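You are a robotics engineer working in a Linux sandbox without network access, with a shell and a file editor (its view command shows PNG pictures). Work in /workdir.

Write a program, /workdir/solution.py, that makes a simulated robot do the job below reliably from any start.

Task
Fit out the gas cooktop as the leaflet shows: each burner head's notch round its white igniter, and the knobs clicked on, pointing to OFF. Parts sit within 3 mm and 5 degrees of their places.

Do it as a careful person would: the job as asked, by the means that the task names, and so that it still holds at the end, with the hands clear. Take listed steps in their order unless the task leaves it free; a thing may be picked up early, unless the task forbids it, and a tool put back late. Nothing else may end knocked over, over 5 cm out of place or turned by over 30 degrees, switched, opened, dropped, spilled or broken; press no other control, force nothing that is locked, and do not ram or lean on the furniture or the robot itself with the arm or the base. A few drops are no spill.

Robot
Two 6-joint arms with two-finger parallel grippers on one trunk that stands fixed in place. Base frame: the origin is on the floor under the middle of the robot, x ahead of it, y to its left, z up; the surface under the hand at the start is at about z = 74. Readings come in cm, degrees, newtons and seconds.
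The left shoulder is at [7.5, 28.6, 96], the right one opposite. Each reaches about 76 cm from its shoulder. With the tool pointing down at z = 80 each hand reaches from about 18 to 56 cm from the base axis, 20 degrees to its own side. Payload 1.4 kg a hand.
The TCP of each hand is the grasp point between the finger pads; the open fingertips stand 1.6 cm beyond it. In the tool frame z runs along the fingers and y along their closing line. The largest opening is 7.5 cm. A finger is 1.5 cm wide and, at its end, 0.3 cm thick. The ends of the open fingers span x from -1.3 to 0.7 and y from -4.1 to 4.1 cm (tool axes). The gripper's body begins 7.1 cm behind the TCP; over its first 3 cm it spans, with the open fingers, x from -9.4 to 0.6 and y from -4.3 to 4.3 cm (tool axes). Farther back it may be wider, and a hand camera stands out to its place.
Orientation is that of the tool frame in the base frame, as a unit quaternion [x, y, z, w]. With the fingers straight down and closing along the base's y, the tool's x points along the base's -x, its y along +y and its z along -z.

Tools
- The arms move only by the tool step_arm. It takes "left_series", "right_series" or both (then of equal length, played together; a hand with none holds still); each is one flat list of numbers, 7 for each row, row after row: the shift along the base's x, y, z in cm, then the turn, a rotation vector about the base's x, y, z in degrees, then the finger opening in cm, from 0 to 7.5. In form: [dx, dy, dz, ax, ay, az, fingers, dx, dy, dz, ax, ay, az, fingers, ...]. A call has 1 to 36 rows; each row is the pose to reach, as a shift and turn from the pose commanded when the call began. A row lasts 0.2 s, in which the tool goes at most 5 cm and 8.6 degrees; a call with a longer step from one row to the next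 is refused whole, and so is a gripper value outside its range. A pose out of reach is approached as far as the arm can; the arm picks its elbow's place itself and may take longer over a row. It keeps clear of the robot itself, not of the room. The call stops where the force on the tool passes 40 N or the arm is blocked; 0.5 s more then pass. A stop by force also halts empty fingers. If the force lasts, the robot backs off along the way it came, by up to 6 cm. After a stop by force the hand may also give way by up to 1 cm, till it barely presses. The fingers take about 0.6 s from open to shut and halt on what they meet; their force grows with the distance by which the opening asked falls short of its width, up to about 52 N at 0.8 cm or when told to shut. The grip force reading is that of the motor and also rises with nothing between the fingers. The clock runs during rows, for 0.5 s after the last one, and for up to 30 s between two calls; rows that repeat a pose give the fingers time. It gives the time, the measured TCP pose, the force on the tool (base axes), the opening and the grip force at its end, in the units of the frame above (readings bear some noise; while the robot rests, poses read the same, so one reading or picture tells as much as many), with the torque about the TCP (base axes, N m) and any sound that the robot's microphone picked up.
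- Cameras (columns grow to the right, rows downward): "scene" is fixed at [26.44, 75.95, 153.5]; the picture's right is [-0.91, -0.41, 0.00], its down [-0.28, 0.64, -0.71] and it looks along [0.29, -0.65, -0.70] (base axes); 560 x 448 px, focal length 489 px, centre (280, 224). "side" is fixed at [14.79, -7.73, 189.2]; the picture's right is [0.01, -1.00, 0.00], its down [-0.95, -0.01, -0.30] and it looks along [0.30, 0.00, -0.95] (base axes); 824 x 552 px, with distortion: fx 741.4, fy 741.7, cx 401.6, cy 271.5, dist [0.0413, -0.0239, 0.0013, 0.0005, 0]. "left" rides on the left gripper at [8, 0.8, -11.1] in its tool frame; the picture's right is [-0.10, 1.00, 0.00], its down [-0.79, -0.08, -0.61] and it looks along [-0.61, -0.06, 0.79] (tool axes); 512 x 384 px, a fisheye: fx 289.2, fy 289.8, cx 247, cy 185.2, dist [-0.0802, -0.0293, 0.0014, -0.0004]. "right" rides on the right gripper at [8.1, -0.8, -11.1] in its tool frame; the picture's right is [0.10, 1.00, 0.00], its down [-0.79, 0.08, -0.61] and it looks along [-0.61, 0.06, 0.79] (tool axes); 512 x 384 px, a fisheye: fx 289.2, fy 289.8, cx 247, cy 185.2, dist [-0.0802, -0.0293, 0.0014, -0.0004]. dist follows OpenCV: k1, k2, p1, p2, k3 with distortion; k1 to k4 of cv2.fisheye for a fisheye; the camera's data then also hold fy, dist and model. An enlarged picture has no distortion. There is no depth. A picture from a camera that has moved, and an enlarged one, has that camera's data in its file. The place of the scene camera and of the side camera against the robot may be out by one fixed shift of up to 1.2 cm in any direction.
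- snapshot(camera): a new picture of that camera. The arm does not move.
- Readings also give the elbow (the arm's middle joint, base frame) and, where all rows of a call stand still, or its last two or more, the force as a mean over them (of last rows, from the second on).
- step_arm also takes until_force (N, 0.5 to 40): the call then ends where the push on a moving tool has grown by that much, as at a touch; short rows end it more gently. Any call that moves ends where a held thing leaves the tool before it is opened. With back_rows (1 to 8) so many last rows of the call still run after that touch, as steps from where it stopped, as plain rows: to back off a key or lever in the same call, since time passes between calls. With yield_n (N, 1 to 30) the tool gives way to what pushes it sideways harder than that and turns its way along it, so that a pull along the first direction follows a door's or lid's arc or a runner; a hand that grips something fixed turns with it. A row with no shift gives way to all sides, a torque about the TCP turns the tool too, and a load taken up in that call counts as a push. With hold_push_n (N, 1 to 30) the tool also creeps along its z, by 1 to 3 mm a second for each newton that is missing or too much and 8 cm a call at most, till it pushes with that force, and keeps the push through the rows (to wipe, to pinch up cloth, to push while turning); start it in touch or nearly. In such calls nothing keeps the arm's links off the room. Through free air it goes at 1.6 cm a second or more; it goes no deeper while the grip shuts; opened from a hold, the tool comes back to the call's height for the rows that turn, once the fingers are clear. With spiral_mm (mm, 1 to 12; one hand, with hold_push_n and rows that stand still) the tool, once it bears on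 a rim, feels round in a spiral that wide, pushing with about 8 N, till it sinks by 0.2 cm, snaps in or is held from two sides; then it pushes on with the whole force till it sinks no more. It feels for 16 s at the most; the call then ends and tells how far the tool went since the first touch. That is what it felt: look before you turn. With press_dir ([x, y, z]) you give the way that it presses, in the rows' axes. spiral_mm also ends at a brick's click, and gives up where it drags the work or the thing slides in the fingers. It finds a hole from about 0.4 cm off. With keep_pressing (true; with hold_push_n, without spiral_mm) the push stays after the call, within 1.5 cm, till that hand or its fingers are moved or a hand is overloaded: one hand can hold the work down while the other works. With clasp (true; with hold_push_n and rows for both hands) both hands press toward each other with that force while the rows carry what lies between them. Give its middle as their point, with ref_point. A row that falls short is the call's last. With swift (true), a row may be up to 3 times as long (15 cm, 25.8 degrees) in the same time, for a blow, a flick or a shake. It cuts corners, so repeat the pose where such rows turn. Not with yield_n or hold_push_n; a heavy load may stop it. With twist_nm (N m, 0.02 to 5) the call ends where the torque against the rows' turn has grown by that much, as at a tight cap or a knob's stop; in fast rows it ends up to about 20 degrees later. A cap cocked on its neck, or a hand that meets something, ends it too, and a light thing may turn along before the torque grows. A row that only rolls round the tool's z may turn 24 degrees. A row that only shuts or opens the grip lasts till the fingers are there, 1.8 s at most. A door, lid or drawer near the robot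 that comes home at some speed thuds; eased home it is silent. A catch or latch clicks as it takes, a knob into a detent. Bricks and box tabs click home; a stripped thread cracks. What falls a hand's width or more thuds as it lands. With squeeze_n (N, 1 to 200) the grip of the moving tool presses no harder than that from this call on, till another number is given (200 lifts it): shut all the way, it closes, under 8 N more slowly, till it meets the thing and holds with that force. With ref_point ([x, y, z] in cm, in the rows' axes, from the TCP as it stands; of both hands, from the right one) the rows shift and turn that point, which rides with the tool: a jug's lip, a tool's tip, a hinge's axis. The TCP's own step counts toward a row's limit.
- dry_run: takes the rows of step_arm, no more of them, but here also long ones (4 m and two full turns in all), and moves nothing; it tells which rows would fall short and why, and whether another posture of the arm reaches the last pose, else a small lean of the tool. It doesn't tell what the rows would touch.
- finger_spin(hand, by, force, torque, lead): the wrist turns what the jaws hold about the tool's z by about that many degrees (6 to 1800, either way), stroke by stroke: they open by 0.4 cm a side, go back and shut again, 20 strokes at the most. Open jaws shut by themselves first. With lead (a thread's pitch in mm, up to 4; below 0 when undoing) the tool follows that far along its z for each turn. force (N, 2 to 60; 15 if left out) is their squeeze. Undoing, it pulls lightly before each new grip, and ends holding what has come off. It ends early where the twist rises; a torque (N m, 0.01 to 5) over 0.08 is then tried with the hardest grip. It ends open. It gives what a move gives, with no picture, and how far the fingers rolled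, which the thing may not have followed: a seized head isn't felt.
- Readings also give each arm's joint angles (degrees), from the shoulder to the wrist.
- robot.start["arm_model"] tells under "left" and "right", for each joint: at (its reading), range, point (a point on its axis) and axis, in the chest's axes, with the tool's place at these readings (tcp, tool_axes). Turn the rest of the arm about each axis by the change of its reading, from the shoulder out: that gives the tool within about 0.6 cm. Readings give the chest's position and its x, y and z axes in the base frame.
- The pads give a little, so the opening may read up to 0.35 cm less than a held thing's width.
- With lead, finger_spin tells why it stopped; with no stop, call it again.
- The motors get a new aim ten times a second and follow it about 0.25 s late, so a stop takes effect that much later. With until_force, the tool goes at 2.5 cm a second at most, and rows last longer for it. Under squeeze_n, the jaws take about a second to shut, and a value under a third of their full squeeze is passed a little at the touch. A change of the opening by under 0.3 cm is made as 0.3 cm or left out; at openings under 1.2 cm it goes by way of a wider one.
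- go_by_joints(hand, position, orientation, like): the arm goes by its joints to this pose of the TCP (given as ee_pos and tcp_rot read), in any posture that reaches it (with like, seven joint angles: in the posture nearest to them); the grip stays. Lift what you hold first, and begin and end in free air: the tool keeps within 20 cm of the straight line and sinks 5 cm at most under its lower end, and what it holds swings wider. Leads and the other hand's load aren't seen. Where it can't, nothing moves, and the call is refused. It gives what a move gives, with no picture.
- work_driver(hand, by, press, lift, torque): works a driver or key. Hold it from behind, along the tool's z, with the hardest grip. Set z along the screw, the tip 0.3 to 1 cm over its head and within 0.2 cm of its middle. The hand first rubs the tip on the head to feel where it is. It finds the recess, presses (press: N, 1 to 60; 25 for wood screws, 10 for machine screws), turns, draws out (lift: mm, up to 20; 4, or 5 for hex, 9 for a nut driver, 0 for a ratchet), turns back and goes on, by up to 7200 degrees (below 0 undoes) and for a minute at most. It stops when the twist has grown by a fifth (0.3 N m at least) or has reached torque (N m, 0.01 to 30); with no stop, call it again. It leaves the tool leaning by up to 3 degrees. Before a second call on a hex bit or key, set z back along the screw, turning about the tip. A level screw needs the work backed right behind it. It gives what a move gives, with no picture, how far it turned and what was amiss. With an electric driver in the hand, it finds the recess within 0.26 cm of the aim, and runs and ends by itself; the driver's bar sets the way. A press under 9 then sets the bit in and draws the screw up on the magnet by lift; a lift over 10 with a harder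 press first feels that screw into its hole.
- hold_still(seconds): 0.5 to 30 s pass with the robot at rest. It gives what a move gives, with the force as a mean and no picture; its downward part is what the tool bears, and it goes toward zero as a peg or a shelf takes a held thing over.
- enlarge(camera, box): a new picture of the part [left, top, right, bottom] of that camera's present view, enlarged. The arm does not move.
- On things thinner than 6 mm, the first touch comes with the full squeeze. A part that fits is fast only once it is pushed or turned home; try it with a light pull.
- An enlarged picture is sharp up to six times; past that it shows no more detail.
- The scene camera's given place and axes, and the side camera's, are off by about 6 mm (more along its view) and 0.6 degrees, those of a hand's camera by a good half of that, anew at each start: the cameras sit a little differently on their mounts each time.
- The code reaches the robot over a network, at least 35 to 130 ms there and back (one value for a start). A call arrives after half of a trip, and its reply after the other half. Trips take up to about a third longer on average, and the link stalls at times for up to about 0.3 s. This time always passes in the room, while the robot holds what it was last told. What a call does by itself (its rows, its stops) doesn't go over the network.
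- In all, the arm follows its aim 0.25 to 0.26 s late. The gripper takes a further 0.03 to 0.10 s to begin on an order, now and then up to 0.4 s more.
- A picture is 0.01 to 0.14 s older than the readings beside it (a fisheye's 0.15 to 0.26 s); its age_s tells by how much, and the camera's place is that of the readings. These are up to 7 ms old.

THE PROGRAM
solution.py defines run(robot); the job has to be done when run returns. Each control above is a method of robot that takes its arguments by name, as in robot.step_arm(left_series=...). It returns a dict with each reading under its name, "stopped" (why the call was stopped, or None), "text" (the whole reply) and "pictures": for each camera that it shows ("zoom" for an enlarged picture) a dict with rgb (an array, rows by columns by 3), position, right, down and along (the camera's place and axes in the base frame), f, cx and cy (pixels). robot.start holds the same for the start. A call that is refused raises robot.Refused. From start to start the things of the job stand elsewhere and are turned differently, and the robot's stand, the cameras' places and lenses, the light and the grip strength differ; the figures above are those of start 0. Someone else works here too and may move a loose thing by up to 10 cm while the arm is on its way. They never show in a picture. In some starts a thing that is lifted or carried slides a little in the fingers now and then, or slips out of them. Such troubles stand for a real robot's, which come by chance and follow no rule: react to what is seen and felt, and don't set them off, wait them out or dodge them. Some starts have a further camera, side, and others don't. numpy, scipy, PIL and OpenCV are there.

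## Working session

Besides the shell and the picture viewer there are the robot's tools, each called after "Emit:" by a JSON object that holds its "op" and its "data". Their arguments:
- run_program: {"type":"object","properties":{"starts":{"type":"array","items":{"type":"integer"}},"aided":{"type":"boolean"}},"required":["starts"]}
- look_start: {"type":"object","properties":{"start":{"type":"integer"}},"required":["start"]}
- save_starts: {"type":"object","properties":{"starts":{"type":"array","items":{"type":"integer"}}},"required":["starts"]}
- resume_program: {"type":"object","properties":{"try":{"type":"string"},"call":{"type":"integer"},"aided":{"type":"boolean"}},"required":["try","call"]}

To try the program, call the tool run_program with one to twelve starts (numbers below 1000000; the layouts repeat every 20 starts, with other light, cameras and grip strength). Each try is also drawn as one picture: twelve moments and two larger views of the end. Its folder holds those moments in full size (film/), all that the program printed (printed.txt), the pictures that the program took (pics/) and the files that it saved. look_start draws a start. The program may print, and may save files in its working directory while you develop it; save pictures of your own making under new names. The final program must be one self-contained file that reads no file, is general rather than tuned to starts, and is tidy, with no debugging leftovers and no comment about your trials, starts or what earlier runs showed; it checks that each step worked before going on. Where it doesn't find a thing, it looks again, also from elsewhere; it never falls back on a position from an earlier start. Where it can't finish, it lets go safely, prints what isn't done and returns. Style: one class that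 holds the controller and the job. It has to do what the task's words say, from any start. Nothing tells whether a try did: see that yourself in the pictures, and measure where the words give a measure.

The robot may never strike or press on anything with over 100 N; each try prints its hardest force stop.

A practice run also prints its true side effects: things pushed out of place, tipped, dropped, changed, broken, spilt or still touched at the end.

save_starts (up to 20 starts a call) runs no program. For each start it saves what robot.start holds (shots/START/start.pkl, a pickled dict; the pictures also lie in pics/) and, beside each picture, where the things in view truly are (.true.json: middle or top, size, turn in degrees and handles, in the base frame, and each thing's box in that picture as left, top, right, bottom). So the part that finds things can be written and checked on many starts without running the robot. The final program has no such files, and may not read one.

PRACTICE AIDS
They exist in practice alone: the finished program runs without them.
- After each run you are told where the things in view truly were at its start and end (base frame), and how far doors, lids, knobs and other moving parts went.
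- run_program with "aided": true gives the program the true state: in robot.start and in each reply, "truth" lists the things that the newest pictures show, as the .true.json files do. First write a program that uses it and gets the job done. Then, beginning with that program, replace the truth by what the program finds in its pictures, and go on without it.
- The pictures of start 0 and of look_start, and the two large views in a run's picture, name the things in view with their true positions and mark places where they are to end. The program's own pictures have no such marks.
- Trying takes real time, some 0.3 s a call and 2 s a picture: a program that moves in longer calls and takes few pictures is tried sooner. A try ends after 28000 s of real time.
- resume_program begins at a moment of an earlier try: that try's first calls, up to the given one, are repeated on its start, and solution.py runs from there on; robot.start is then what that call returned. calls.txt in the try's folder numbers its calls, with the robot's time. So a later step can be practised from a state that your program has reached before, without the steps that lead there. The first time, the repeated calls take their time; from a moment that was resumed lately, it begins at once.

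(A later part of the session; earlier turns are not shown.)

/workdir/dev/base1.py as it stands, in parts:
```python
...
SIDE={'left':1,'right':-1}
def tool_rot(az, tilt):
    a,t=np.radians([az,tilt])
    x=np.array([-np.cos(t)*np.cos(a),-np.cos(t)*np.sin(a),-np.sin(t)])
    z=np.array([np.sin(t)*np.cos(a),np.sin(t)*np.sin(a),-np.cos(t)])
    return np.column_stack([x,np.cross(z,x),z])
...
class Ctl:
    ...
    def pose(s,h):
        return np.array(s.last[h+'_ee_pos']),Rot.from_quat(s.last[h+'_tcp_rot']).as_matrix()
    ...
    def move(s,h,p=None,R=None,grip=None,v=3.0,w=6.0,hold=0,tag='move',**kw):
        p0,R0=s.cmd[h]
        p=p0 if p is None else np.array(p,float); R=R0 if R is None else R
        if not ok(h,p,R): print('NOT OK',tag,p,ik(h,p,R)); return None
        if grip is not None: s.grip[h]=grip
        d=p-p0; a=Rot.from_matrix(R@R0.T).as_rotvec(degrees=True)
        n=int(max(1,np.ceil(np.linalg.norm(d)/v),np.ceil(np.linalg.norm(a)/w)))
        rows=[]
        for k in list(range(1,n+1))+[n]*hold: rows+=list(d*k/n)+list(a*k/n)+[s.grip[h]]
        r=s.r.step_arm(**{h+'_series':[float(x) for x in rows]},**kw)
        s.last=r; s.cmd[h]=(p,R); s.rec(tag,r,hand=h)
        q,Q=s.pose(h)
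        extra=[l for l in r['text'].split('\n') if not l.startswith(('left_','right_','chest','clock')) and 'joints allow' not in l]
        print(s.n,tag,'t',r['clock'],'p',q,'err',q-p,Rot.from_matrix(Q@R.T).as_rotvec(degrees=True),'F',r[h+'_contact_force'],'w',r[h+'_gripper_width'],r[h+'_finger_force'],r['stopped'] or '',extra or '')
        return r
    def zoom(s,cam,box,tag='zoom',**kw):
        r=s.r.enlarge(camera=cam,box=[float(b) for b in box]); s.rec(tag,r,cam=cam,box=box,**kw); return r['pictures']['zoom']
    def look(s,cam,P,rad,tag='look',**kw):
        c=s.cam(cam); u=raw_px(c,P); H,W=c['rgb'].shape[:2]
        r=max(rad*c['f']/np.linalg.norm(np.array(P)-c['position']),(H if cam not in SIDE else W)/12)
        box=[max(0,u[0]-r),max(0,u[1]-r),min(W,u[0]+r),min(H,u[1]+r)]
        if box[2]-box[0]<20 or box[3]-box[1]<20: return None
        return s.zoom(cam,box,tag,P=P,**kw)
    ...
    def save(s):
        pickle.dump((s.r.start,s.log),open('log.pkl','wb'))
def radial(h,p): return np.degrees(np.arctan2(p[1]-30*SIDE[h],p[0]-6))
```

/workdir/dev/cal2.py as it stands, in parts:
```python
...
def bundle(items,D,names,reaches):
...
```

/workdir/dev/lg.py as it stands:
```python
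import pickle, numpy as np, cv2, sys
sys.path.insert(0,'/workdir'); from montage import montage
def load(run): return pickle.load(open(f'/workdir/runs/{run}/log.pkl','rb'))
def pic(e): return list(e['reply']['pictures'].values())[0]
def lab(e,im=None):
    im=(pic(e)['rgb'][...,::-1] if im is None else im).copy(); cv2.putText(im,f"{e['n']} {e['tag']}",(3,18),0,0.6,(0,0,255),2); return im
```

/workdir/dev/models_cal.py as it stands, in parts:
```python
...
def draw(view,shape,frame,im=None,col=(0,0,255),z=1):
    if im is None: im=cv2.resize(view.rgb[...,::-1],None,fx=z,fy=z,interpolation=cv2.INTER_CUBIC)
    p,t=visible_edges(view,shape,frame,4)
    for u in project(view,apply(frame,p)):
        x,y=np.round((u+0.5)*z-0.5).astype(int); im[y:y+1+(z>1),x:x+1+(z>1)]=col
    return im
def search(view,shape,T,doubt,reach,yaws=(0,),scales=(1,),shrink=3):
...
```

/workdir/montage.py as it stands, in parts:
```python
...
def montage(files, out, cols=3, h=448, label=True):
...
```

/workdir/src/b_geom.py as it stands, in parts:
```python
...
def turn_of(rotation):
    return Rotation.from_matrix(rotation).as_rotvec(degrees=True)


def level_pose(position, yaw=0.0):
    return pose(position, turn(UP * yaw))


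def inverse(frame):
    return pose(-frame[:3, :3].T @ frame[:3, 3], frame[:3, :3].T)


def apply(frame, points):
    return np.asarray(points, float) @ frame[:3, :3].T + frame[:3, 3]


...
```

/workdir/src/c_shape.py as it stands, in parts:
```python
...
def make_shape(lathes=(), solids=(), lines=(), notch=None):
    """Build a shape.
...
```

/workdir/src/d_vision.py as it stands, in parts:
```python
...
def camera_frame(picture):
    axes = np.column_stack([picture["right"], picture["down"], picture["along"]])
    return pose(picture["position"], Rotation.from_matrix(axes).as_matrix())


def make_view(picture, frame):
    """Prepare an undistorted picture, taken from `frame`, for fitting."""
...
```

View /workdir/tmp/m1.png

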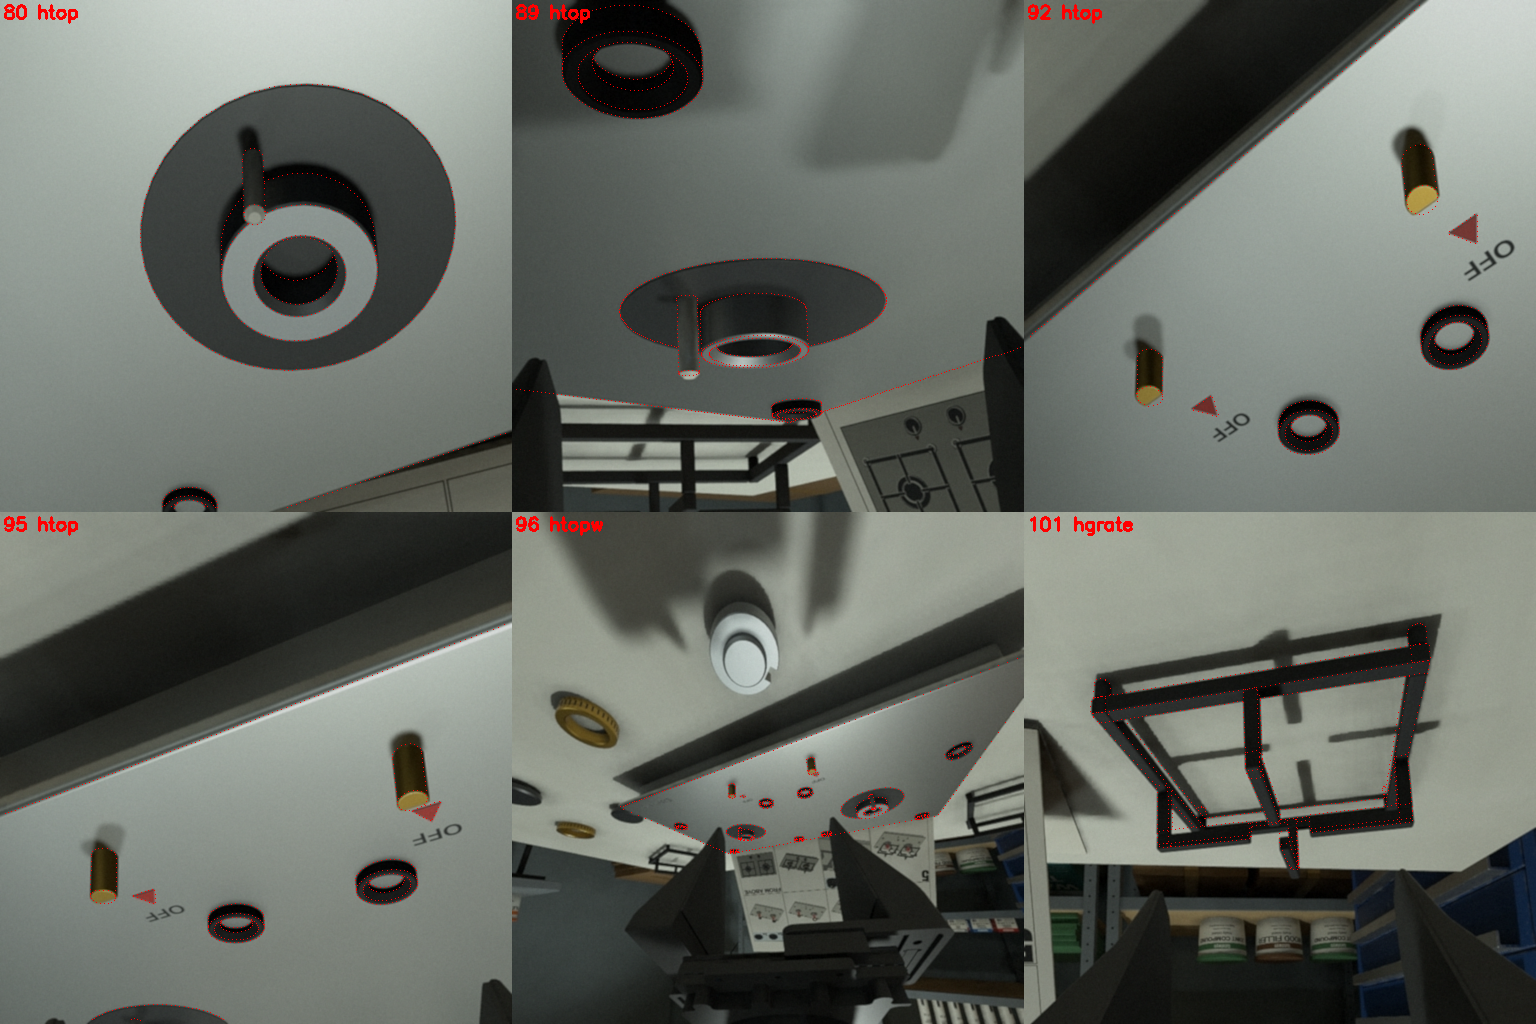

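```bash
cd /workdir; sed -i "s/^        print(s.n,tag,'t',r\['clock'\]/        say(s.n,tag,'t',r['clock']/; s/if not ok(h,p,R): print(/if not ok(h,p,R): say(/" dev/base1.py; cat >> dev/base1.py <<'EOF'
def say(*a):
    with open('notes.txt','a') as f: print(*a,file=f)
EOF
cat > dev/e3.py <<'EOF'
def run(robot):
    c=Ctl(robot)
    for h in SIDE:
        c.move(h,[22,40*SIDE[h],97],tool_rot(20*SIDE[h],0))
    for cam in ('scene','side'):
        c.look(cam,[58,-2,77],26,'topall')
    for h in SIDE:
        s=SIDE[h]
        c.move(h,[22,40*s,86],tool_rot(20*s,0))
        for g in (7.5,4.5,1.5):
            c.move(h,grip=g,hold=3)
            c.zoom(h,[150,100,360,310],'finger')
            p,R=c.pose(h)
            for k in (-1,1): c.look(h,p+R@[0,k*g/2,0],2.2,'tip')
        c.move(h,grip=7.5,hold=3)
        c.move(h,[35,20*s,92],tool_rot(-20*s,10))
        for P,tilt,daz in (([52,8*s,90],25,0),([58,8*s,86],38,0),([50,3*s,83],25,0),([50,3*s,83.5],25,0),([50,3*s,83],25,0),([50.5,3*s,83],25,0),([50,3*s,83],25,0),([50,3.5*s,83],25,0),([50,3*s,83],25,0),([50,3*s,83],25,30*s),([40,3*s,86],10,0),([52,-6*s,85],42,0)):
            P=np.array(P,float)+[0,-2,0]
            if c.move(h,P,tool_rot(radial(h,P)+daz,tilt)):
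                c.zoom(h,[120,30,380,290],'htopw')
        c.move(h,[30,30*s,95],tool_rot(0,0))
    if abs(robot.start['left_ee_pos'][0]-26.4)<0.05:
        c.move('left',[34,8,92],tool_rot(0,0),grip=0,hold=3)
        c.move('right',[34,-12,94],tool_rot(90,52))
        c.look('right',[35,8,97],11,'gside'); c.look('right',[34.5,8,93],3.5,'gside'); c.look('right',[34,8,105],22,'gside')
    c.save()
EOF
cat dev/base1.py dev/e3.py > solution.py
```

```text
(no output)
```

Emit:
{"op": "run_program", "data": {"starts": [0,21,42,63]}}

```text
start 0: the program ran to its end; ended at 78 s after 89 calls; force stops 0; side effects: none; picture: runs/005_start0/film.png
truly, at the start (base frame, cm): large burner head middle [45.7, 24.8, 75.2], turned 43.0 degrees; large flame ring middle [52.1, -43.1, 74.7], turned -129.0 degrees; large burner cap middle [41.5, -35.1, 74.7], turned 114.0 degrees; burner grate middle [78.0, 32.6, 76.9], turned 19.0 degrees; small burner head middle [41.3, 0.5, 75.2], turned 128.0 degrees; small flame ring middle [40.3, -15.1, 74.7], turned 81.0 degrees; small burner cap middle [52.4, -28.5, 74.7], turned 87.0 degrees; burner grate middle [76.7, -40.6, 76.9], turned 22.0 degrees; control knob middle [59.7, 31.7, 75.2], turned -60.0 degrees; control knob middle [43.2, 41.5, 75.2], turned -172.0 degrees
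truly, at the end (base frame, cm): large burner head middle [45.7, 24.8, 75.2], turned 43.0 degrees; large flame ring middle [52.1, -43.1, 74.7], turned -129.0 degrees; large burner cap middle [41.5, -35.1, 74.7], turned 114.0 degrees; burner grate middle [78.0, 32.6, 76.9], turned 19.0 degrees; small burner head middle [41.3, 0.5, 75.2], turned 128.0 degrees; small flame ring middle [40.3, -15.1, 74.7], turned 81.0 degrees; small burner cap middle [52.4, -28.5, 74.7], turned 87.0 degrees; burner grate middle [76.7, -40.6, 76.9], turned 22.0 degrees; control knob middle [59.7, 31.7, 75.2], turned -60.0 degrees; control knob middle [43.2, 41.5, 75.2], turned -172.0 degrees

start 21: the program ran to its end; ended at 71 s after 84 calls; force stops 0; side effects: none; picture: runs/005_start21/film.png
truly, at the start (base frame, cm): large burner head middle [57.0, 24.7, 75.2], turned 143.0 degrees; large flame ring middle [45.3, -26.8, 74.7], turned -179.0 degrees; large burner cap middle [55.9, -32.1, 74.7], turned 29.0 degrees; burner grate middle [80.2, 31.8, 76.9], turned -170.0 degrees; small burner head middle [47.2, 38.5, 75.2], turned 143.0 degrees; small flame ring middle [61.5, -48.2, 74.7], turned -6.0 degrees; small burner cap middle [39.0, -0.7, 74.7], turned 149.0 degrees; burner grate middle [78.5, -42.2, 76.9], turned -99.0 degrees; control knob middle [55.5, 37.0, 75.2], turned 124.0 degrees; control knob middle [66.3, 38.0, 75.2], turned 176.0 degrees
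truly, at the end (base frame, cm): large burner head middle [57.0, 24.7, 75.2], turned 143.0 degrees; large flame ring middle [45.3, -26.8, 74.7], turned -179.0 degrees; large burner cap middle [55.9, -32.1, 74.7], turned 29.0 degrees; burner grate middle [80.2, 31.8, 76.9], turned -170.0 degrees; small burner head middle [47.2, 38.5, 75.2], turned 143.0 degrees; small flame ring middle [61.5, -48.2, 74.7], turned -6.0 degrees; small burner cap middle [39.0, -0.7, 74.7], turned 149.0 degrees; burner grate middle [78.5, -42.2, 76.9], turned -99.0 degrees; control knob middle [55.5, 37.0, 75.2], turned 124.0 degrees; control knob middle [66.3, 38.0, 75.2], turned 176.0 degrees

start 42: the program ran to its end; ended at 70 s after 84 calls; force stops 0; side effects: none; picture: runs/005_start42/film.png
truly, at the start (base frame, cm): large burner head middle [35.1, 22.7, 75.2], turned 69.0 degrees; large flame ring middle [34.1, 5.8, 74.7], turned -45.0 degrees; large burner cap middle [30.6, -35.0, 74.7], turned 9.0 degrees; burner grate middle [65.0, 34.7, 76.9], turned 96.0 degrees; small burner head middle [32.0, 41.1, 75.2], turned 80.0 degrees; small flame ring middle [63.1, -28.6, 74.7], turned 81.0 degrees; small burner cap middle [30.4, -15.7, 74.7], turned -138.0 degrees; burner grate middle [77.9, -31.9, 76.9], turned -6.0 degrees; control knob middle [68.9, 18.7, 75.2], turned -155.0 degrees; control knob middle [34.8, 30.6, 75.2], turned -88.0 degrees
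truly, at the end (base frame, cm): large burner head middle [35.1, 22.7, 75.2], turned 69.0 degrees; large flame ring middle [34.1, 5.8, 74.7], turned -45.0 degrees; large burner cap middle [30.6, -35.0, 74.7], turned 9.0 degrees; burner grate middle [65.0, 34.7, 76.9], turned 96.0 degrees; small burner head middle [32.0, 41.1, 75.2], turned 80.0 degrees; small flame ring middle [63.1, -28.6, 74.7], turned 81.0 degrees; small burner cap middle [30.4, -15.7, 74.7], turned -138.0 degrees; burner grate middle [77.9, -31.9, 76.9], turned -6.0 degrees; control knob middle [68.9, 18.7, 75.2], turned -155.0 degrees; control knob middle [34.8, 30.6, 75.2], turned -88.0 degrees

start 63: the program ran to its end; ended at 65 s after 84 calls; force stops 0; side effects: none; picture: runs/005_start63/film.png
truly, at the start (base frame, cm): large burner head middle [36.6, 14.0, 75.2], turned 34.0 degrees; large flame ring middle [37.7, -27.0, 74.7], turned 99.0 degrees; large burner cap middle [60.4, -14.5, 74.7], turned -36.0 degrees; burner grate middle [65.0, 56.7, 76.9], turned 61.0 degrees; small burner head middle [27.4, 47.8, 75.2], turned 35.0 degrees; small flame ring middle [37.0, -4.6, 74.7], turned -30.0 degrees; small burner cap middle [48.8, -16.8, 74.7], turned 121.0 degrees; burner grate middle [59.9, -31.6, 76.9], turned 86.0 degrees; control knob middle [41.7, 49.6, 75.2], turned 71.0 degrees; control knob middle [28.6, 21.1, 75.2], turned 54.0 degrees
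truly, at the end (base frame, cm): large burner head middle [36.6, 14.0, 75.2], turned 34.0 degrees; large flame ring middle [37.7, -27.0, 74.7], turned 99.0 degrees; large burner cap middle [60.4, -14.5, 74.7], turned -36.0 degrees; burner grate middle [65.0, 56.7, 76.9], turned 61.0 degrees; small burner head middle [27.4, 47.8, 75.2], turned 35.0 degrees; small flame ring middle [37.0, -4.6, 74.7], turned -30.0 degrees; small burner cap middle [48.8, -16.8, 74.7], turned 121.0 degrees; burner grate middle [59.9, -31.6, 76.9], turned 86.0 degrees; control knob middle [41.7, 49.6, 75.2], turned 71.0 degrees; control knob middle [28.6, 21.1, 75.2], turned 54.0 degrees
```

```bash
cd /workdir; grep -h "NOT" runs/005*/notes.txt | head; python3 -c "
import sys; sys.path.insert(0,'dev')
from lg import *
st,log=load('005_start0')
a=[lab(e) for e in log if e['tag']=='gside']
b=[lab(e) for e in log if e['tag'] in('tip','finger')]
montage(a+b[:3],'tmp/m1.png',3,512)
for e in log:
    if e['tag']=='gside': print({k:v for k,v in pic(e).items() if k!='rgb'},e['state']['left_ee_pos'],e['state']['left_tcp_rot'])
"
```

```text
{'position': array([ 34.69, -25.89,  94.45]), 'right': array([-0.9957, -0.056 , -0.0742]), 'down': array([-0.0746,  0.0052,  0.9972]), 'along': array([-0.0554,  0.9984, -0.0094]), 'f': 693.2, 'cx': 316.6, 'cy': 182.0, 'age_s': 0.186} [33.86, 8.01, 92.15] [0.003, 1.0, -0.004, 0.002]
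{'position': array([ 34.69, -25.89,  94.45]), 'right': array([-0.9957, -0.0559, -0.0743]), 'down': array([-0.0747,  0.0054,  0.9972]), 'along': array([-0.0553,  0.9984, -0.0096]), 'f': 1691.8, 'cx': 336.3, 'cy': 311.3, 'age_s': 0.179} [33.86, 8.01, 92.15] [0.003, 1.0, -0.004, 0.002]
{'position': array([ 34.69, -25.89,  94.45]), 'right': array([-0.9957, -0.0558, -0.0743]), 'down': array([-0.0748,  0.0054,  0.9972]), 'along': array([-0.0552,  0.9984, -0.0096]), 'f': 164.2, 'cx': 352.0, 'cy': 159.6, 'age_s': 0.196} [33.86, 8.01, 92.15] [0.003, 1.0, -0.004, 0.002]
```

View /workdir/tmp/m1.png

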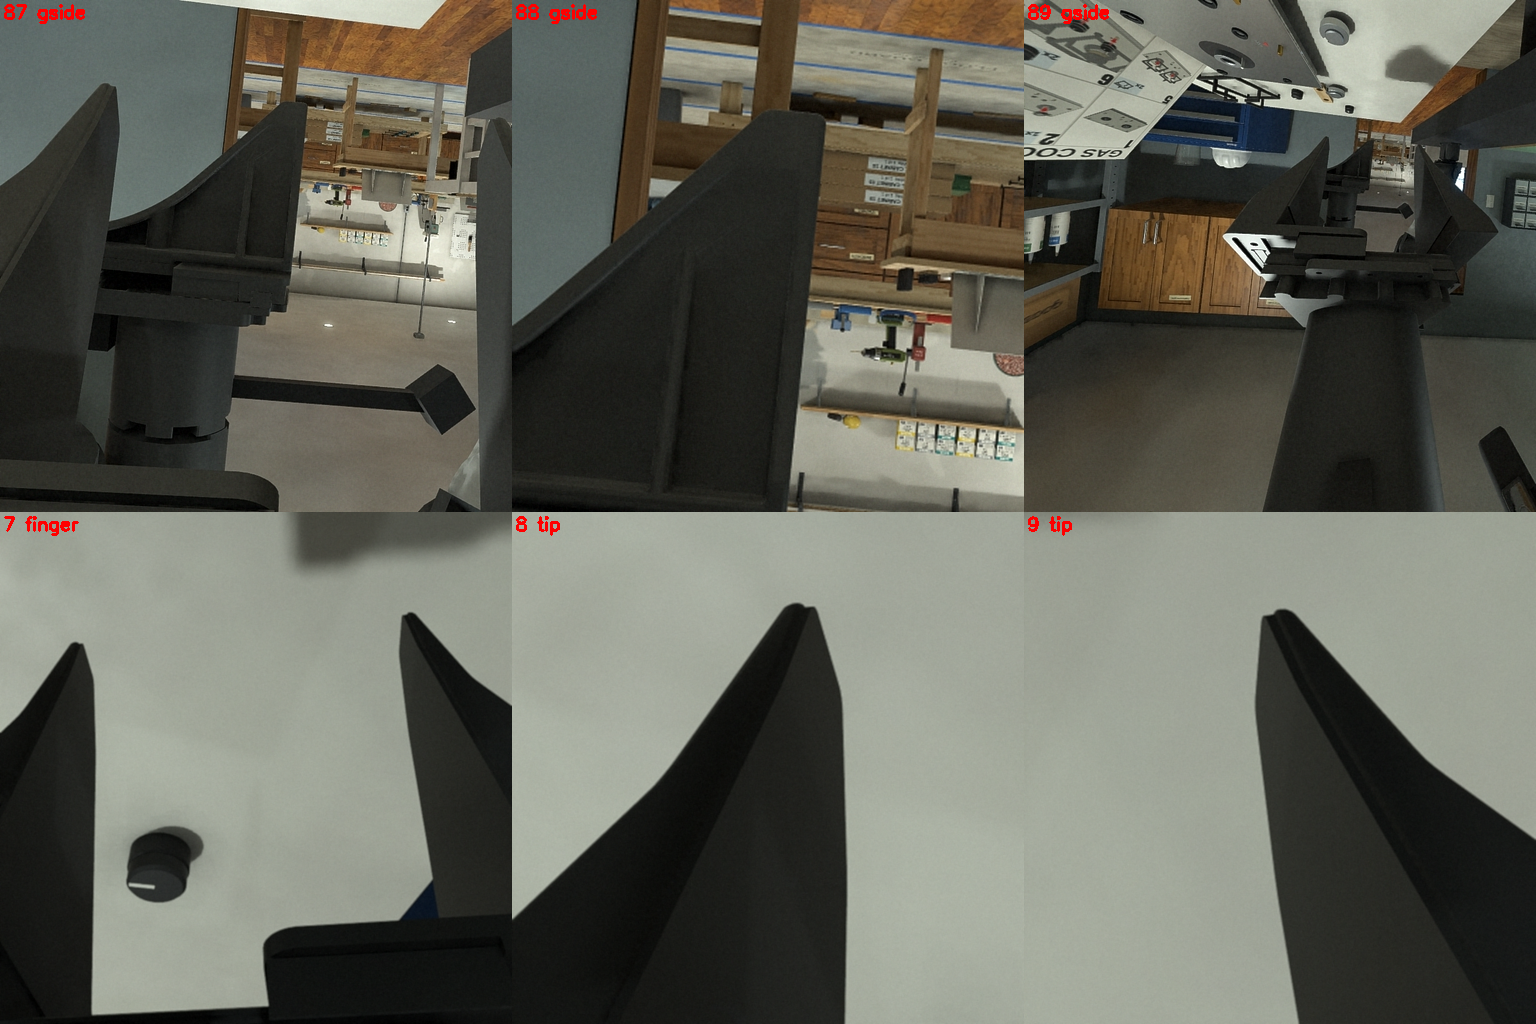

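```bash
cd /workdir; cat > dev/cal4.py <<'EOF'
exec(open('/workdir/dev/cal2.py').read().split("if __name__")[0])
old=shapes
FD=dict(xa=.62,ya=0.0,za=1.6,xb=-.55,yb=0.0,xc=-2.4,yc=0.05,xd=-4.8,yd=0.2,ye=.25,yf=.65,zf=-0.4,yg=2.0,xg=.62,yh=.15)
def shapes(d):
    d=SimpleNamespace(**d); S={}
    for g in G:
        L=[]
        for s in(1,-1):
            P=lambda x,y,z:(x,s*(g/2+y),z)
            A=P(d.xa,d.ya,d.za);B=P(d.xb,d.yb,d.za);C=P(d.xc,d.yc,-1);Dd=P(d.xd,d.yd,-3.5);E=P(d.xa,d.ye,d.za);F=P(d.xa,d.yf,d.zf);Gg=P(d.xg,d.yg,-3.0);H=P(d.xa,d.yh,-3)
            L+=[(A,B),(B,C),(C,Dd),(A,E),(E,F),(F,Gg),(A,H)]
        S[g]=make_shape(lines=L)
    return S
def toolpose(e,h): return pose(e['state'][h+'_ee_pos'],Rotation.from_quat(e['state'][h+'_tcp_rot']).as_matrix())
items=[];G=set()
for run in ('005_start0','005_start21','005_start42','005_start63'):
    st,log=load(run)
    for e in log:
        if e['tag']=='finger':
            h=e['cam']; p=pic(e); v=make_view(p,inverse(toolpose(e,h))@camera_frame(p)); g=e['state'][h+'_gripper_width']; G.add(g)
            items.append(dict(v=v,name=g,T=np.eye(4),doubt=np.array([.35,.35,.35,.3,.3,.3]),e=e))
S=shapes(FD)
for it in items:
    f=search(it['v'],S[it['name']],np.eye(4),it['doubt'],40,scales=np.arange(.94,1.07,.01),shrink=2); it['T']=pose(apply(f.pose,[0,0,1.6])-[0,0,1.6])
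bundle(items,FD,'xb yb xc yc xd yd ye yf zf yg xg yh ya'.split(),(8,8,6,6,5,4,4,3,3,2,2,1.5,1.5,1,1))
S=shapes(FD)
for it in items: print(it['e']['cam'],it['name'],it['T'][:3,3],turn_of(it['T'][:3,:3]),it['v'].frame[:3,3])
print(np.mean([it['T'][:3,3] for it in items],0))
montage([lab(it['e'],draw(it['v'],S[it['name']],it['T']))[:400] for it in items[:3]+items[9:12]],'/workdir/tmp/m1.png',3,400)
shapes=old
D=dict(D0,bs=1.97,bh=1.1,bi=.97,ix=2.6,ih=1.9,uR=.945,ur=.55,uh=.37,uc=.19,sx=12.4,sr=.36,sh=1.4,px0=15.05,px1=9.05,py=19.95,t0=10.22,t1=9.45,tw=.42); S=shapes(D)
for run in ('005_start0','005_start21','005_start42','005_start63'):
    st,log=load(run); top={}
    for e in log:
        if e['tag']=='topall':
            p=pic(e); v=make_view(p,camera_frame(p))
            f=search(v,S['cooktop'],level_pose([60,-2,77.4]),[1,1,1,1,1,2],160,yaws=(-2,0,2),shrink=3)
            print(run,e['cam'],f.pose[:3,3],turn_of(f.pose[:3,:3]),f.score); top[e['cam']]=f.pose
    W=level_pose([*((top['scene']+top['side'])[:2,3]/2),77.4])
    for e in log:
        if e['tag']=='htopw':
            p=pic(e); v=make_view(p,camera_frame(p)); h=e['cam']
            f=search(v,S['cooktop'],W,[1,1,1,3,3,3],70,yaws=(-4,-2,0,2,4),scales=np.arange(.92,1.09,.04))
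            R=toolpose(e,h); Tt=W@inverse(f.pose)@R
            print(' ',h,R[:3,3],'%.2f'%f.score,'true-read',Tt[:3,3]-R[:3,3],turn_of(Tt[:3,:3]@R[:3,:3].T))
EOF
time python3 dev/cal4.py
```

```text
xb=-0.749(0.024) yb=0.007(0.005) xc=-2.867(0.021) yc=0.073(0.004) xd=-5.225(0.031) yd=0.252(0.006) ye=0.284(0.006) yf=0.758(0.008) zf=-1.055(0.017) yg=1.586(0.019) xg=0.607(0.019) yh=0.200(0.005) ya=-0.037(0.005)
scores [0.85 0.86 0.8  0.86 0.87 0.83 0.86 0.87 0.81 0.88 0.84 0.8  0.86 0.84
 0.79 0.87 0.85 0.81 0.86 0.85 0.82 0.76 0.82 0.8 ]
left 7.49 [ 0.36  0.27 -0.39] [-0.03 -0.23 -0.16] [  8.03   0.81 -11.09]
left 4.5 [ 0.34  0.26 -0.39] [-0.03 -0.08 -0.2 ] [  8.01   0.79 -11.08]
left 1.51 [ 0.35  0.26 -0.35] [ 0.05  0.16 -0.16] [  8.03   0.8  -11.08]
right 7.49 [ 0.36 -0.3  -0.87] [ 0.21 -0.03  0.21] [  8.11  -0.81 -11.12]
right 4.5 [ 0.34 -0.3  -0.84] [0.14 0.06 0.11] [  8.1   -0.81 -11.11]
right 1.51 [ 0.28 -0.29 -0.73] [0.12 0.6  0.15] [  8.11  -0.79 -11.13]
left 7.49 [ 0.17  0.29 -0.49] [-0.06 -0.11 -0.14] [  8.04   0.83 -11.1 ]
left 4.49 [ 0.19  0.29 -0.51] [-0.05  0.06 -0.13] [  8.04   0.83 -11.1 ]
left 1.49 [ 0.23  0.28 -0.57] [-0.01  0.15 -0.04] [  8.04   0.83 -11.08]
right 7.49 [ 0.09 -0.03  0.21] [ 0.09 -0.3  -0.09] [  8.08  -0.85 -11.09]
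right 4.49 [ 0.09 -0.01  0.16] [ 0.1  -0.36 -0.15] [  8.09  -0.85 -11.11]
right 1.49 [ 0.13 -0.04  0.08] [ 0.09 -0.07 -0.25] [  8.09  -0.87 -11.14]
left 7.5 [ 0.59 -0.03 -0.64] [ 0.37 -0.2   0.29] [  8.02   0.82 -11.09]
left 4.51 [ 0.58 -0.04 -0.62] [ 0.23 -0.11  0.26] [  8.03   0.79 -11.09]
left 1.51 [ 0.56 -0.05 -0.55] [0.13 0.19 0.29] [  8.02   0.78 -11.07]
right 7.5 [-0.1  -0.02  0.13] [ 0.09 -0.22  0.28] [  8.09  -0.77 -11.09]
right 4.51 [-0.13 -0.04  0.16] [ 0.07 -0.09  0.18] [  8.06  -0.81 -11.07]
right 1.51 [-0.14 -0.04  0.21] [0.12 0.27 0.19] [  8.06  -0.81 -11.07]
left 7.5 [ 0.28  0.26 -0.67] [-0.   -0.1   0.21] [  8.01   0.8  -11.08]
left 4.5 [ 0.29  0.24 -0.68] [0.08 0.05 0.25] [  8.03   0.8  -11.08]
left 1.5 [ 0.28  0.24 -0.65] [0.09 0.41 0.26] [  8.03   0.8  -11.09]
right 7.5 [-0.   -0.08  0.04] [-0.2   0.19  0.05] [  8.11  -0.79 -11.11]
right 4.5 [-0.   -0.1   0.04] [-0.12  0.24 -0.01] [  8.11  -0.81 -11.09]
right 1.5 [ 0.   -0.1   0.06] [-0.11  0.55 -0.02] [  8.11  -0.8  -11.09]
[ 0.21  0.04 -0.33]
005_start0 scene [63.44 -1.36 77.37] [ 0.4  -0.38 -0.07] 0.7526223929941253
005_start0 side [62.92 -1.8  78.09] [ 0.32  0.37 -0.47] 0.7882852596282214
  left [51.89  6.   89.94] 0.63 true-read [ 0.68  0.33 -0.34] [-0.6   0.18  2.17]
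  left [57.98  5.99 86.05] 0.70 true-read [ 0.78  0.19 -0.19] [-0.98  0.36  1.63]
  left [49.94  1.02 83.18] 0.57 true-read [ 0.71  0.17 -0.39] [-0.39  0.15  1.95]
  left [49.88  0.96 83.41] 0.58 true-read [ 0.78  0.25 -0.45] [-0.36  0.21  2.04]
  left [49.87  1.03 83.11] 0.57 true-read [ 0.73  0.19 -0.38] [-0.35  0.23  2.09]
  left [50.41  0.9  83.01] 0.57 true-read [ 0.66  0.14 -0.4 ] [-0.4   0.16  1.86]
  left [49.85  1.09 82.77] 0.53 true-read [ 0.81  0.21 -0.55] [-0.3   0.    2.13]
  left [49.94  1.54 82.75] 0.39 true-read [ 0.94 -0.04 -0.6 ] [-0.15  0.18  1.71]
  left [50.06  0.97 83.05] 0.56 true-read [ 0.83  0.36 -0.36] [-0.34  0.11  2.22]
  left [50.09  0.94 83.13] 0.46 true-read [ 1.08  0.48 -0.4 ] [-0.64 -0.15  2.12]
  left [40.06  0.88 85.56] 0.46 true-read [ 0.77  0.48 -0.27] [-0.02  0.25  2.27]
  left [51.84 -7.94 85.16] 0.69 true-read [ 0.48  0.33 -0.4 ] [-0.53  0.95  1.38]
  right [51.93 -9.95 90.03] 0.71 true-read [ 0.83  0.85 -0.62] [ 0.37 -0.92  0.82]
  right [ 57.86 -10.18  86.1 ] 0.80 true-read [ 1.1   0.91 -0.26] [ 0.15 -0.87  0.99]
  right [50.16 -4.79 83.18] 0.66 true-read [ 0.87  0.99 -0.56] [ 0.35 -0.87  0.87]
  right [50.14 -4.92 83.38] 0.66 true-read [ 0.84  1.08 -0.63] [ 0.32 -0.8   0.94]
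  right [50.09 -4.95 83.11] 0.66 true-read [ 0.85  1.05 -0.56] [ 0.35 -0.88  0.92]
  right [50.59 -4.93 83.05] 0.63 true-read [ 0.83  1.05 -0.57] [ 0.34 -0.85  0.86]
  right [50.04 -5.04 82.73] 0.62 true-read [ 0.95  0.9  -0.64] [ 0.38 -0.71  0.65]
  right [49.88 -5.44 82.75] 0.64 true-read [ 0.8   1.06 -0.66] [ 0.32 -0.77  0.94]
  right [49.86 -5.04 82.89] 0.64 true-read [ 0.95  0.83 -0.57] [ 0.35 -0.83  0.6 ]
  right [50.12 -4.95 83.04] 0.55 true-read [ 1.18  0.68 -0.64] [ 0.58 -0.62  0.76]
  right [40.14 -5.03 85.81] 0.59 true-read [ 0.88  0.91 -0.89] [ 0.69 -0.66  0.54]
  right [51.61  4.23 85.08] 0.75 true-read [ 0.97  0.91 -0.44] [ 0.23 -0.72  0.79]
005_start21 scene [63.73 -0.37 76.31] [ 1.12 -0.95  0.27] 0.7470665133648644
005_start21 side [62.9  -0.84 76.84] [0.07 0.95 0.27] 0.8103662357020629
  left [52.22  5.95 90.05] 0.65 true-read [ 0.91  1.28 -0.57] [ 1.57 -0.43 -0.73]
  left [58.03  5.81 86.45] 0.74 true-read [ 0.92  1.06 -0.51] [ 1.75 -0.12 -0.76]
  left [50.12  0.91 83.2 ] 0.60 true-read [ 0.96  1.19 -0.71] [ 1.57 -0.34 -1.13]
  left [50.02  0.9  83.43] 0.59 true-read [ 0.75  1.24 -0.75] [ 1.93 -0.47 -0.84]
  left [50.02  0.89 83.28] 0.60 true-read [ 0.83  1.26 -0.62] [ 1.86 -0.58 -0.81]
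  left [50.56  0.84 83.17] 0.59 true-read [ 0.67  1.19 -0.63] [ 1.87 -0.45 -0.94]
  left [49.95  1.07 82.82] 0.58 true-read [ 0.78  1.31 -0.78] [ 1.98 -0.42 -0.8 ]
  left [49.86  1.43 82.76] 0.59 true-read [ 0.74  1.15 -0.75] [ 2.01 -0.47 -0.95]
  left [49.89  1.01 82.96] 0.58 true-read [ 0.84  1.51 -0.75] [ 1.98 -0.36 -0.53]
  left [50.18  0.87 83.1 ] 0.47 true-read [ 1.    1.48 -0.6 ] [ 1.71 -0.23 -0.94]
  left [40.22  1.07 86.07] 0.48 true-read [ 1.    1.42 -0.85] [ 1.31 -0.36 -0.54]
  left [51.87 -8.01 85.15] 0.69 true-read [ 0.94  1.18 -0.88] [ 1.65 -0.51 -0.69]
  right [51.96 -9.84 89.99] 0.54 true-read [0.65 1.19 0.13] [ 1.9  -0.82  0.12]
  right [58.01 -9.78 86.1 ] 0.77 true-read [0.4  1.39 0.45] [ 1.24 -0.41  1.09]
  right [49.99 -4.88 83.29] 0.63 true-read [0.56 1.39 0.29] [ 1.52 -0.43  0.57]
  right [49.85 -4.98 83.38] 0.64 true-read [0.48 1.36 0.15] [ 1.44 -0.29  0.55]
  right [49.93 -4.94 83.13] 0.63 true-read [0.51 1.42 0.27] [ 1.51 -0.39  0.58]
  right [50.51 -4.97 83.25] 0.63 true-read [0.49 1.42 0.29] [ 1.48 -0.45  0.58]
  right [49.91 -5.01 83.  ] 0.61 true-read [0.67 1.22 0.21] [ 1.5  -0.35  0.35]
  right [49.8  -5.46 82.94] 0.61 true-read [0.49 1.44 0.18] [ 1.45 -0.36  0.63]
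  right [49.97 -5.09 83.17] 0.63 true-read [0.54 1.18 0.23] [ 1.4  -0.33  0.31]
  right [50.08 -4.9  83.13] 0.49 true-read [0.61 1.31 0.25] [ 1.79 -0.43  0.5 ]
  right [40.18 -4.86 85.76] 0.50 true-read [0.75 1.43 0.11] [ 1.58 -0.18 -0.09]
  right [52.04  3.98 85.04] 0.68 true-read [0.65 1.06 0.09] [ 1.42 -0.1   0.84]
005_start42 scene [59.33  2.82 79.36] [ 2.51 -0.12 -2.47] 0.40970075072616413
005_start42 side [55.76  3.37 79.22] [ 0.86 -0.04  0.09] 0.20944917730436538
  left [51.95  6.24 90.  ] 0.76 true-read [ 0.91  0.67 -1.07] [3.14 2.67 0.47]
  left [58.01  6.03 86.09] 0.83 true-read [ 0.98  0.35 -1.  ] [3.   2.73 0.54]
  left [50.16  1.05 83.16] 0.66 true-read [ 0.91  0.67 -1.17] [3.53 2.11 0.31]
  left [50.06  1.04 83.44] 0.67 true-read [ 0.89  0.67 -1.18] [3.57 2.19 0.28]
  left [49.9   1.01 83.1 ] 0.66 true-read [ 0.98  0.77 -1.16] [3.59 2.11 0.35]
  left [50.51  0.9  83.07] 0.67 true-read [ 0.88  0.59 -1.1 ] [3.47 2.13 0.19]
  left [49.91  1.15 82.79] 0.64 true-read [ 0.91  0.7  -1.24] [3.68 2.1  0.3 ]
  left [49.88  1.56 82.73] 0.62 true-read [ 0.81  0.59 -1.23] [3.64 2.17 0.14]
  left [50.05  0.99 83.11] 0.66 true-read [ 1.02  0.85 -1.13] [3.6  2.07 0.49]
  left [50.08  0.95 83.08] 0.56 true-read [ 1.14  1.25 -1.06] [3.5  2.35 0.33]
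  left [40.16  1.03 85.9 ] 0.63 true-read [ 1.03  0.9  -1.12] [4.   1.51 0.26]
  left [51.79 -7.79 84.95] 0.71 true-read [ 0.99  0.66 -1.44] [3.77 2.01 0.15]
  right [ 51.89 -10.    90.21] 0.65 true-read [-0.58 -0.7  -0.29] [-0.02  2.49 -2.3 ]
  right [58.14 -9.82 86.35] 0.72 true-read [-0.63 -0.36 -0.32] [ 0.32  2.96 -1.47]
  right [50.03 -4.97 82.94] 0.50 true-read [-0.32 -0.69 -0.46] [-0.03  2.34 -1.98]
  right [49.97 -4.95 83.29] 0.50 true-read [-0.41 -0.71 -0.51] [-0.42  2.76 -2.07]
  right [49.97 -4.98 83.02] 0.50 true-read [-0.41 -0.68 -0.44] [-0.31  2.61 -2.03]
  right [50.51 -4.93 83.11] 0.52 true-read [-0.46 -0.65 -0.48] [-0.34  2.8  -1.96]
  right [49.93 -5.04 82.78] 0.45 true-read [-0.34 -0.79 -0.56] [-0.43  2.59 -2.32]
  right [49.9  -5.46 82.93] 0.49 true-read [-0.48 -0.65 -0.55] [-0.18  2.7  -1.86]
  right [50.13 -4.96 83.24] 0.48 true-read [-0.3  -0.84 -0.46] [-0.52  2.64 -2.36]
  right [50.04 -4.89 83.11] 0.57 true-read [-0.2  -0.77 -0.46] [-0.17  2.24 -1.89]
  right [40.09 -4.9  85.89] 0.47 true-read [-0.21 -1.03 -0.32] [-1.01  2.15 -2.59]
  right [51.94  3.92 84.99] 0.37 true-read [-0.97 -1.16 -0.38] [-2.89  2.46 -1.89]
005_start63 scene [62.36  6.08 69.88] [ 2.84 -0.33  0.79] 0.22394680758486846
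005_start63 side [58.44 13.01 77.53] [ 1.36 -0.02  0.22] 0.7618784638421849
  left [51.99  6.05 90.17] 0.27 true-read [ 1.33 -0.19 -1.5 ] [-0.75  2.11 -5.97]
  left [57.96  6.09 85.82] 0.17 true-read [-0.04 -0.58 -0.4 ] [0.42 2.01 2.46]
  left [50.    0.97 83.17] 0.20 true-read [ 1.49 -1.02 -1.72] [-0.26  3.03  1.17]
  left [50.01  0.95 83.57] 0.18 true-read [ 1.34 -1.11 -1.76] [0.12 3.71 0.71]
  left [49.99  1.01 83.21] 0.18 true-read [ 1.36 -1.1  -1.69] [0.12 3.82 0.51]
  left [50.52  0.95 83.21] 0.16 true-read [-0.04  0.23  0.26] [ 3.86 -0.34  6.56]
  left [49.88  1.04 82.83] 0.18 true-read [ 0.48 -1.05 -1.47] [1.96 3.56 1.33]
  left [49.85  1.48 82.81] 0.18 true-read [ 1.23 -1.18 -1.64] [0.76 3.93 0.43]
  left [50.09  1.02 83.07] 0.18 true-read [ 1.48 -1.12 -1.8 ] [0.39 3.51 1.14]
  left [50.03  0.92 83.14] 0.17 true-read [ 1.91 -1.09 -1.38] [-1.73  3.19  0.01]
  left [40.09  1.09 85.82] 0.24 true-read [ 2.34  1.95 -1.22] [ 1.38 -1.56 -1.81]
  left [51.89 -7.84 85.11] 0.14 true-read [ 1.   -0.37 -0.08] [ 3.27 -1.75  8.77]
  right [ 51.99 -10.09  90.09] 0.58 true-read [ 2.18 -2.84  0.17] [ 0.5  -3.62 -1.14]
  right [57.91 -9.98 86.14] 0.44 true-read [ 1.53 -1.93  0.67] [-2.02 -3.75 -5.23]
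  right [50.1  -4.96 83.11] 0.32 true-read [ 2.09 -3.11  0.8 ] [ 0.07 -2.94 -2.35]
  right [49.96 -4.95 83.32] 0.39 true-read [ 2.2  -3.01  0.49] [ 0.54 -2.57 -1.68]
  right [50.05 -4.97 83.23] 0.39 true-read [ 2.19 -2.93  0.43] [ 0.92 -3.28 -1.58]
  right [50.46 -5.02 83.05] 0.45 true-read [ 2.28 -2.85  0.4 ] [ 0.99 -2.47 -1.11]
  right [49.95 -5.07 82.75] 0.39 true-read [ 2.17 -3.05  0.46] [ 0.25 -2.26 -1.85]
  right [49.9  -5.57 82.75] 0.38 true-read [ 2.04 -2.82  0.5 ] [ 0.3  -2.37 -1.21]
  right [50.03 -5.08 83.08] 0.34 true-read [ 2.06 -3.1   0.61] [-0.03 -2.78 -2.47]
  right [50.08 -4.92 83.09] 0.46 true-read [ 2.36 -2.86  0.42] [-0.64 -4.19 -0.61]
  right [40.12 -5.05 85.89] 0.35 true-read [ 2.62 -2.64 -0.06] [ 0.48 -3.67 -1.27]
  right [51.82  3.84 85.08] 0.27 true-read [ 0.21 -3.1   1.23] [-0.91 -2.21 -4.01]
real	0m37.102s
user	0m36.870s
sys	0m0.388s
```

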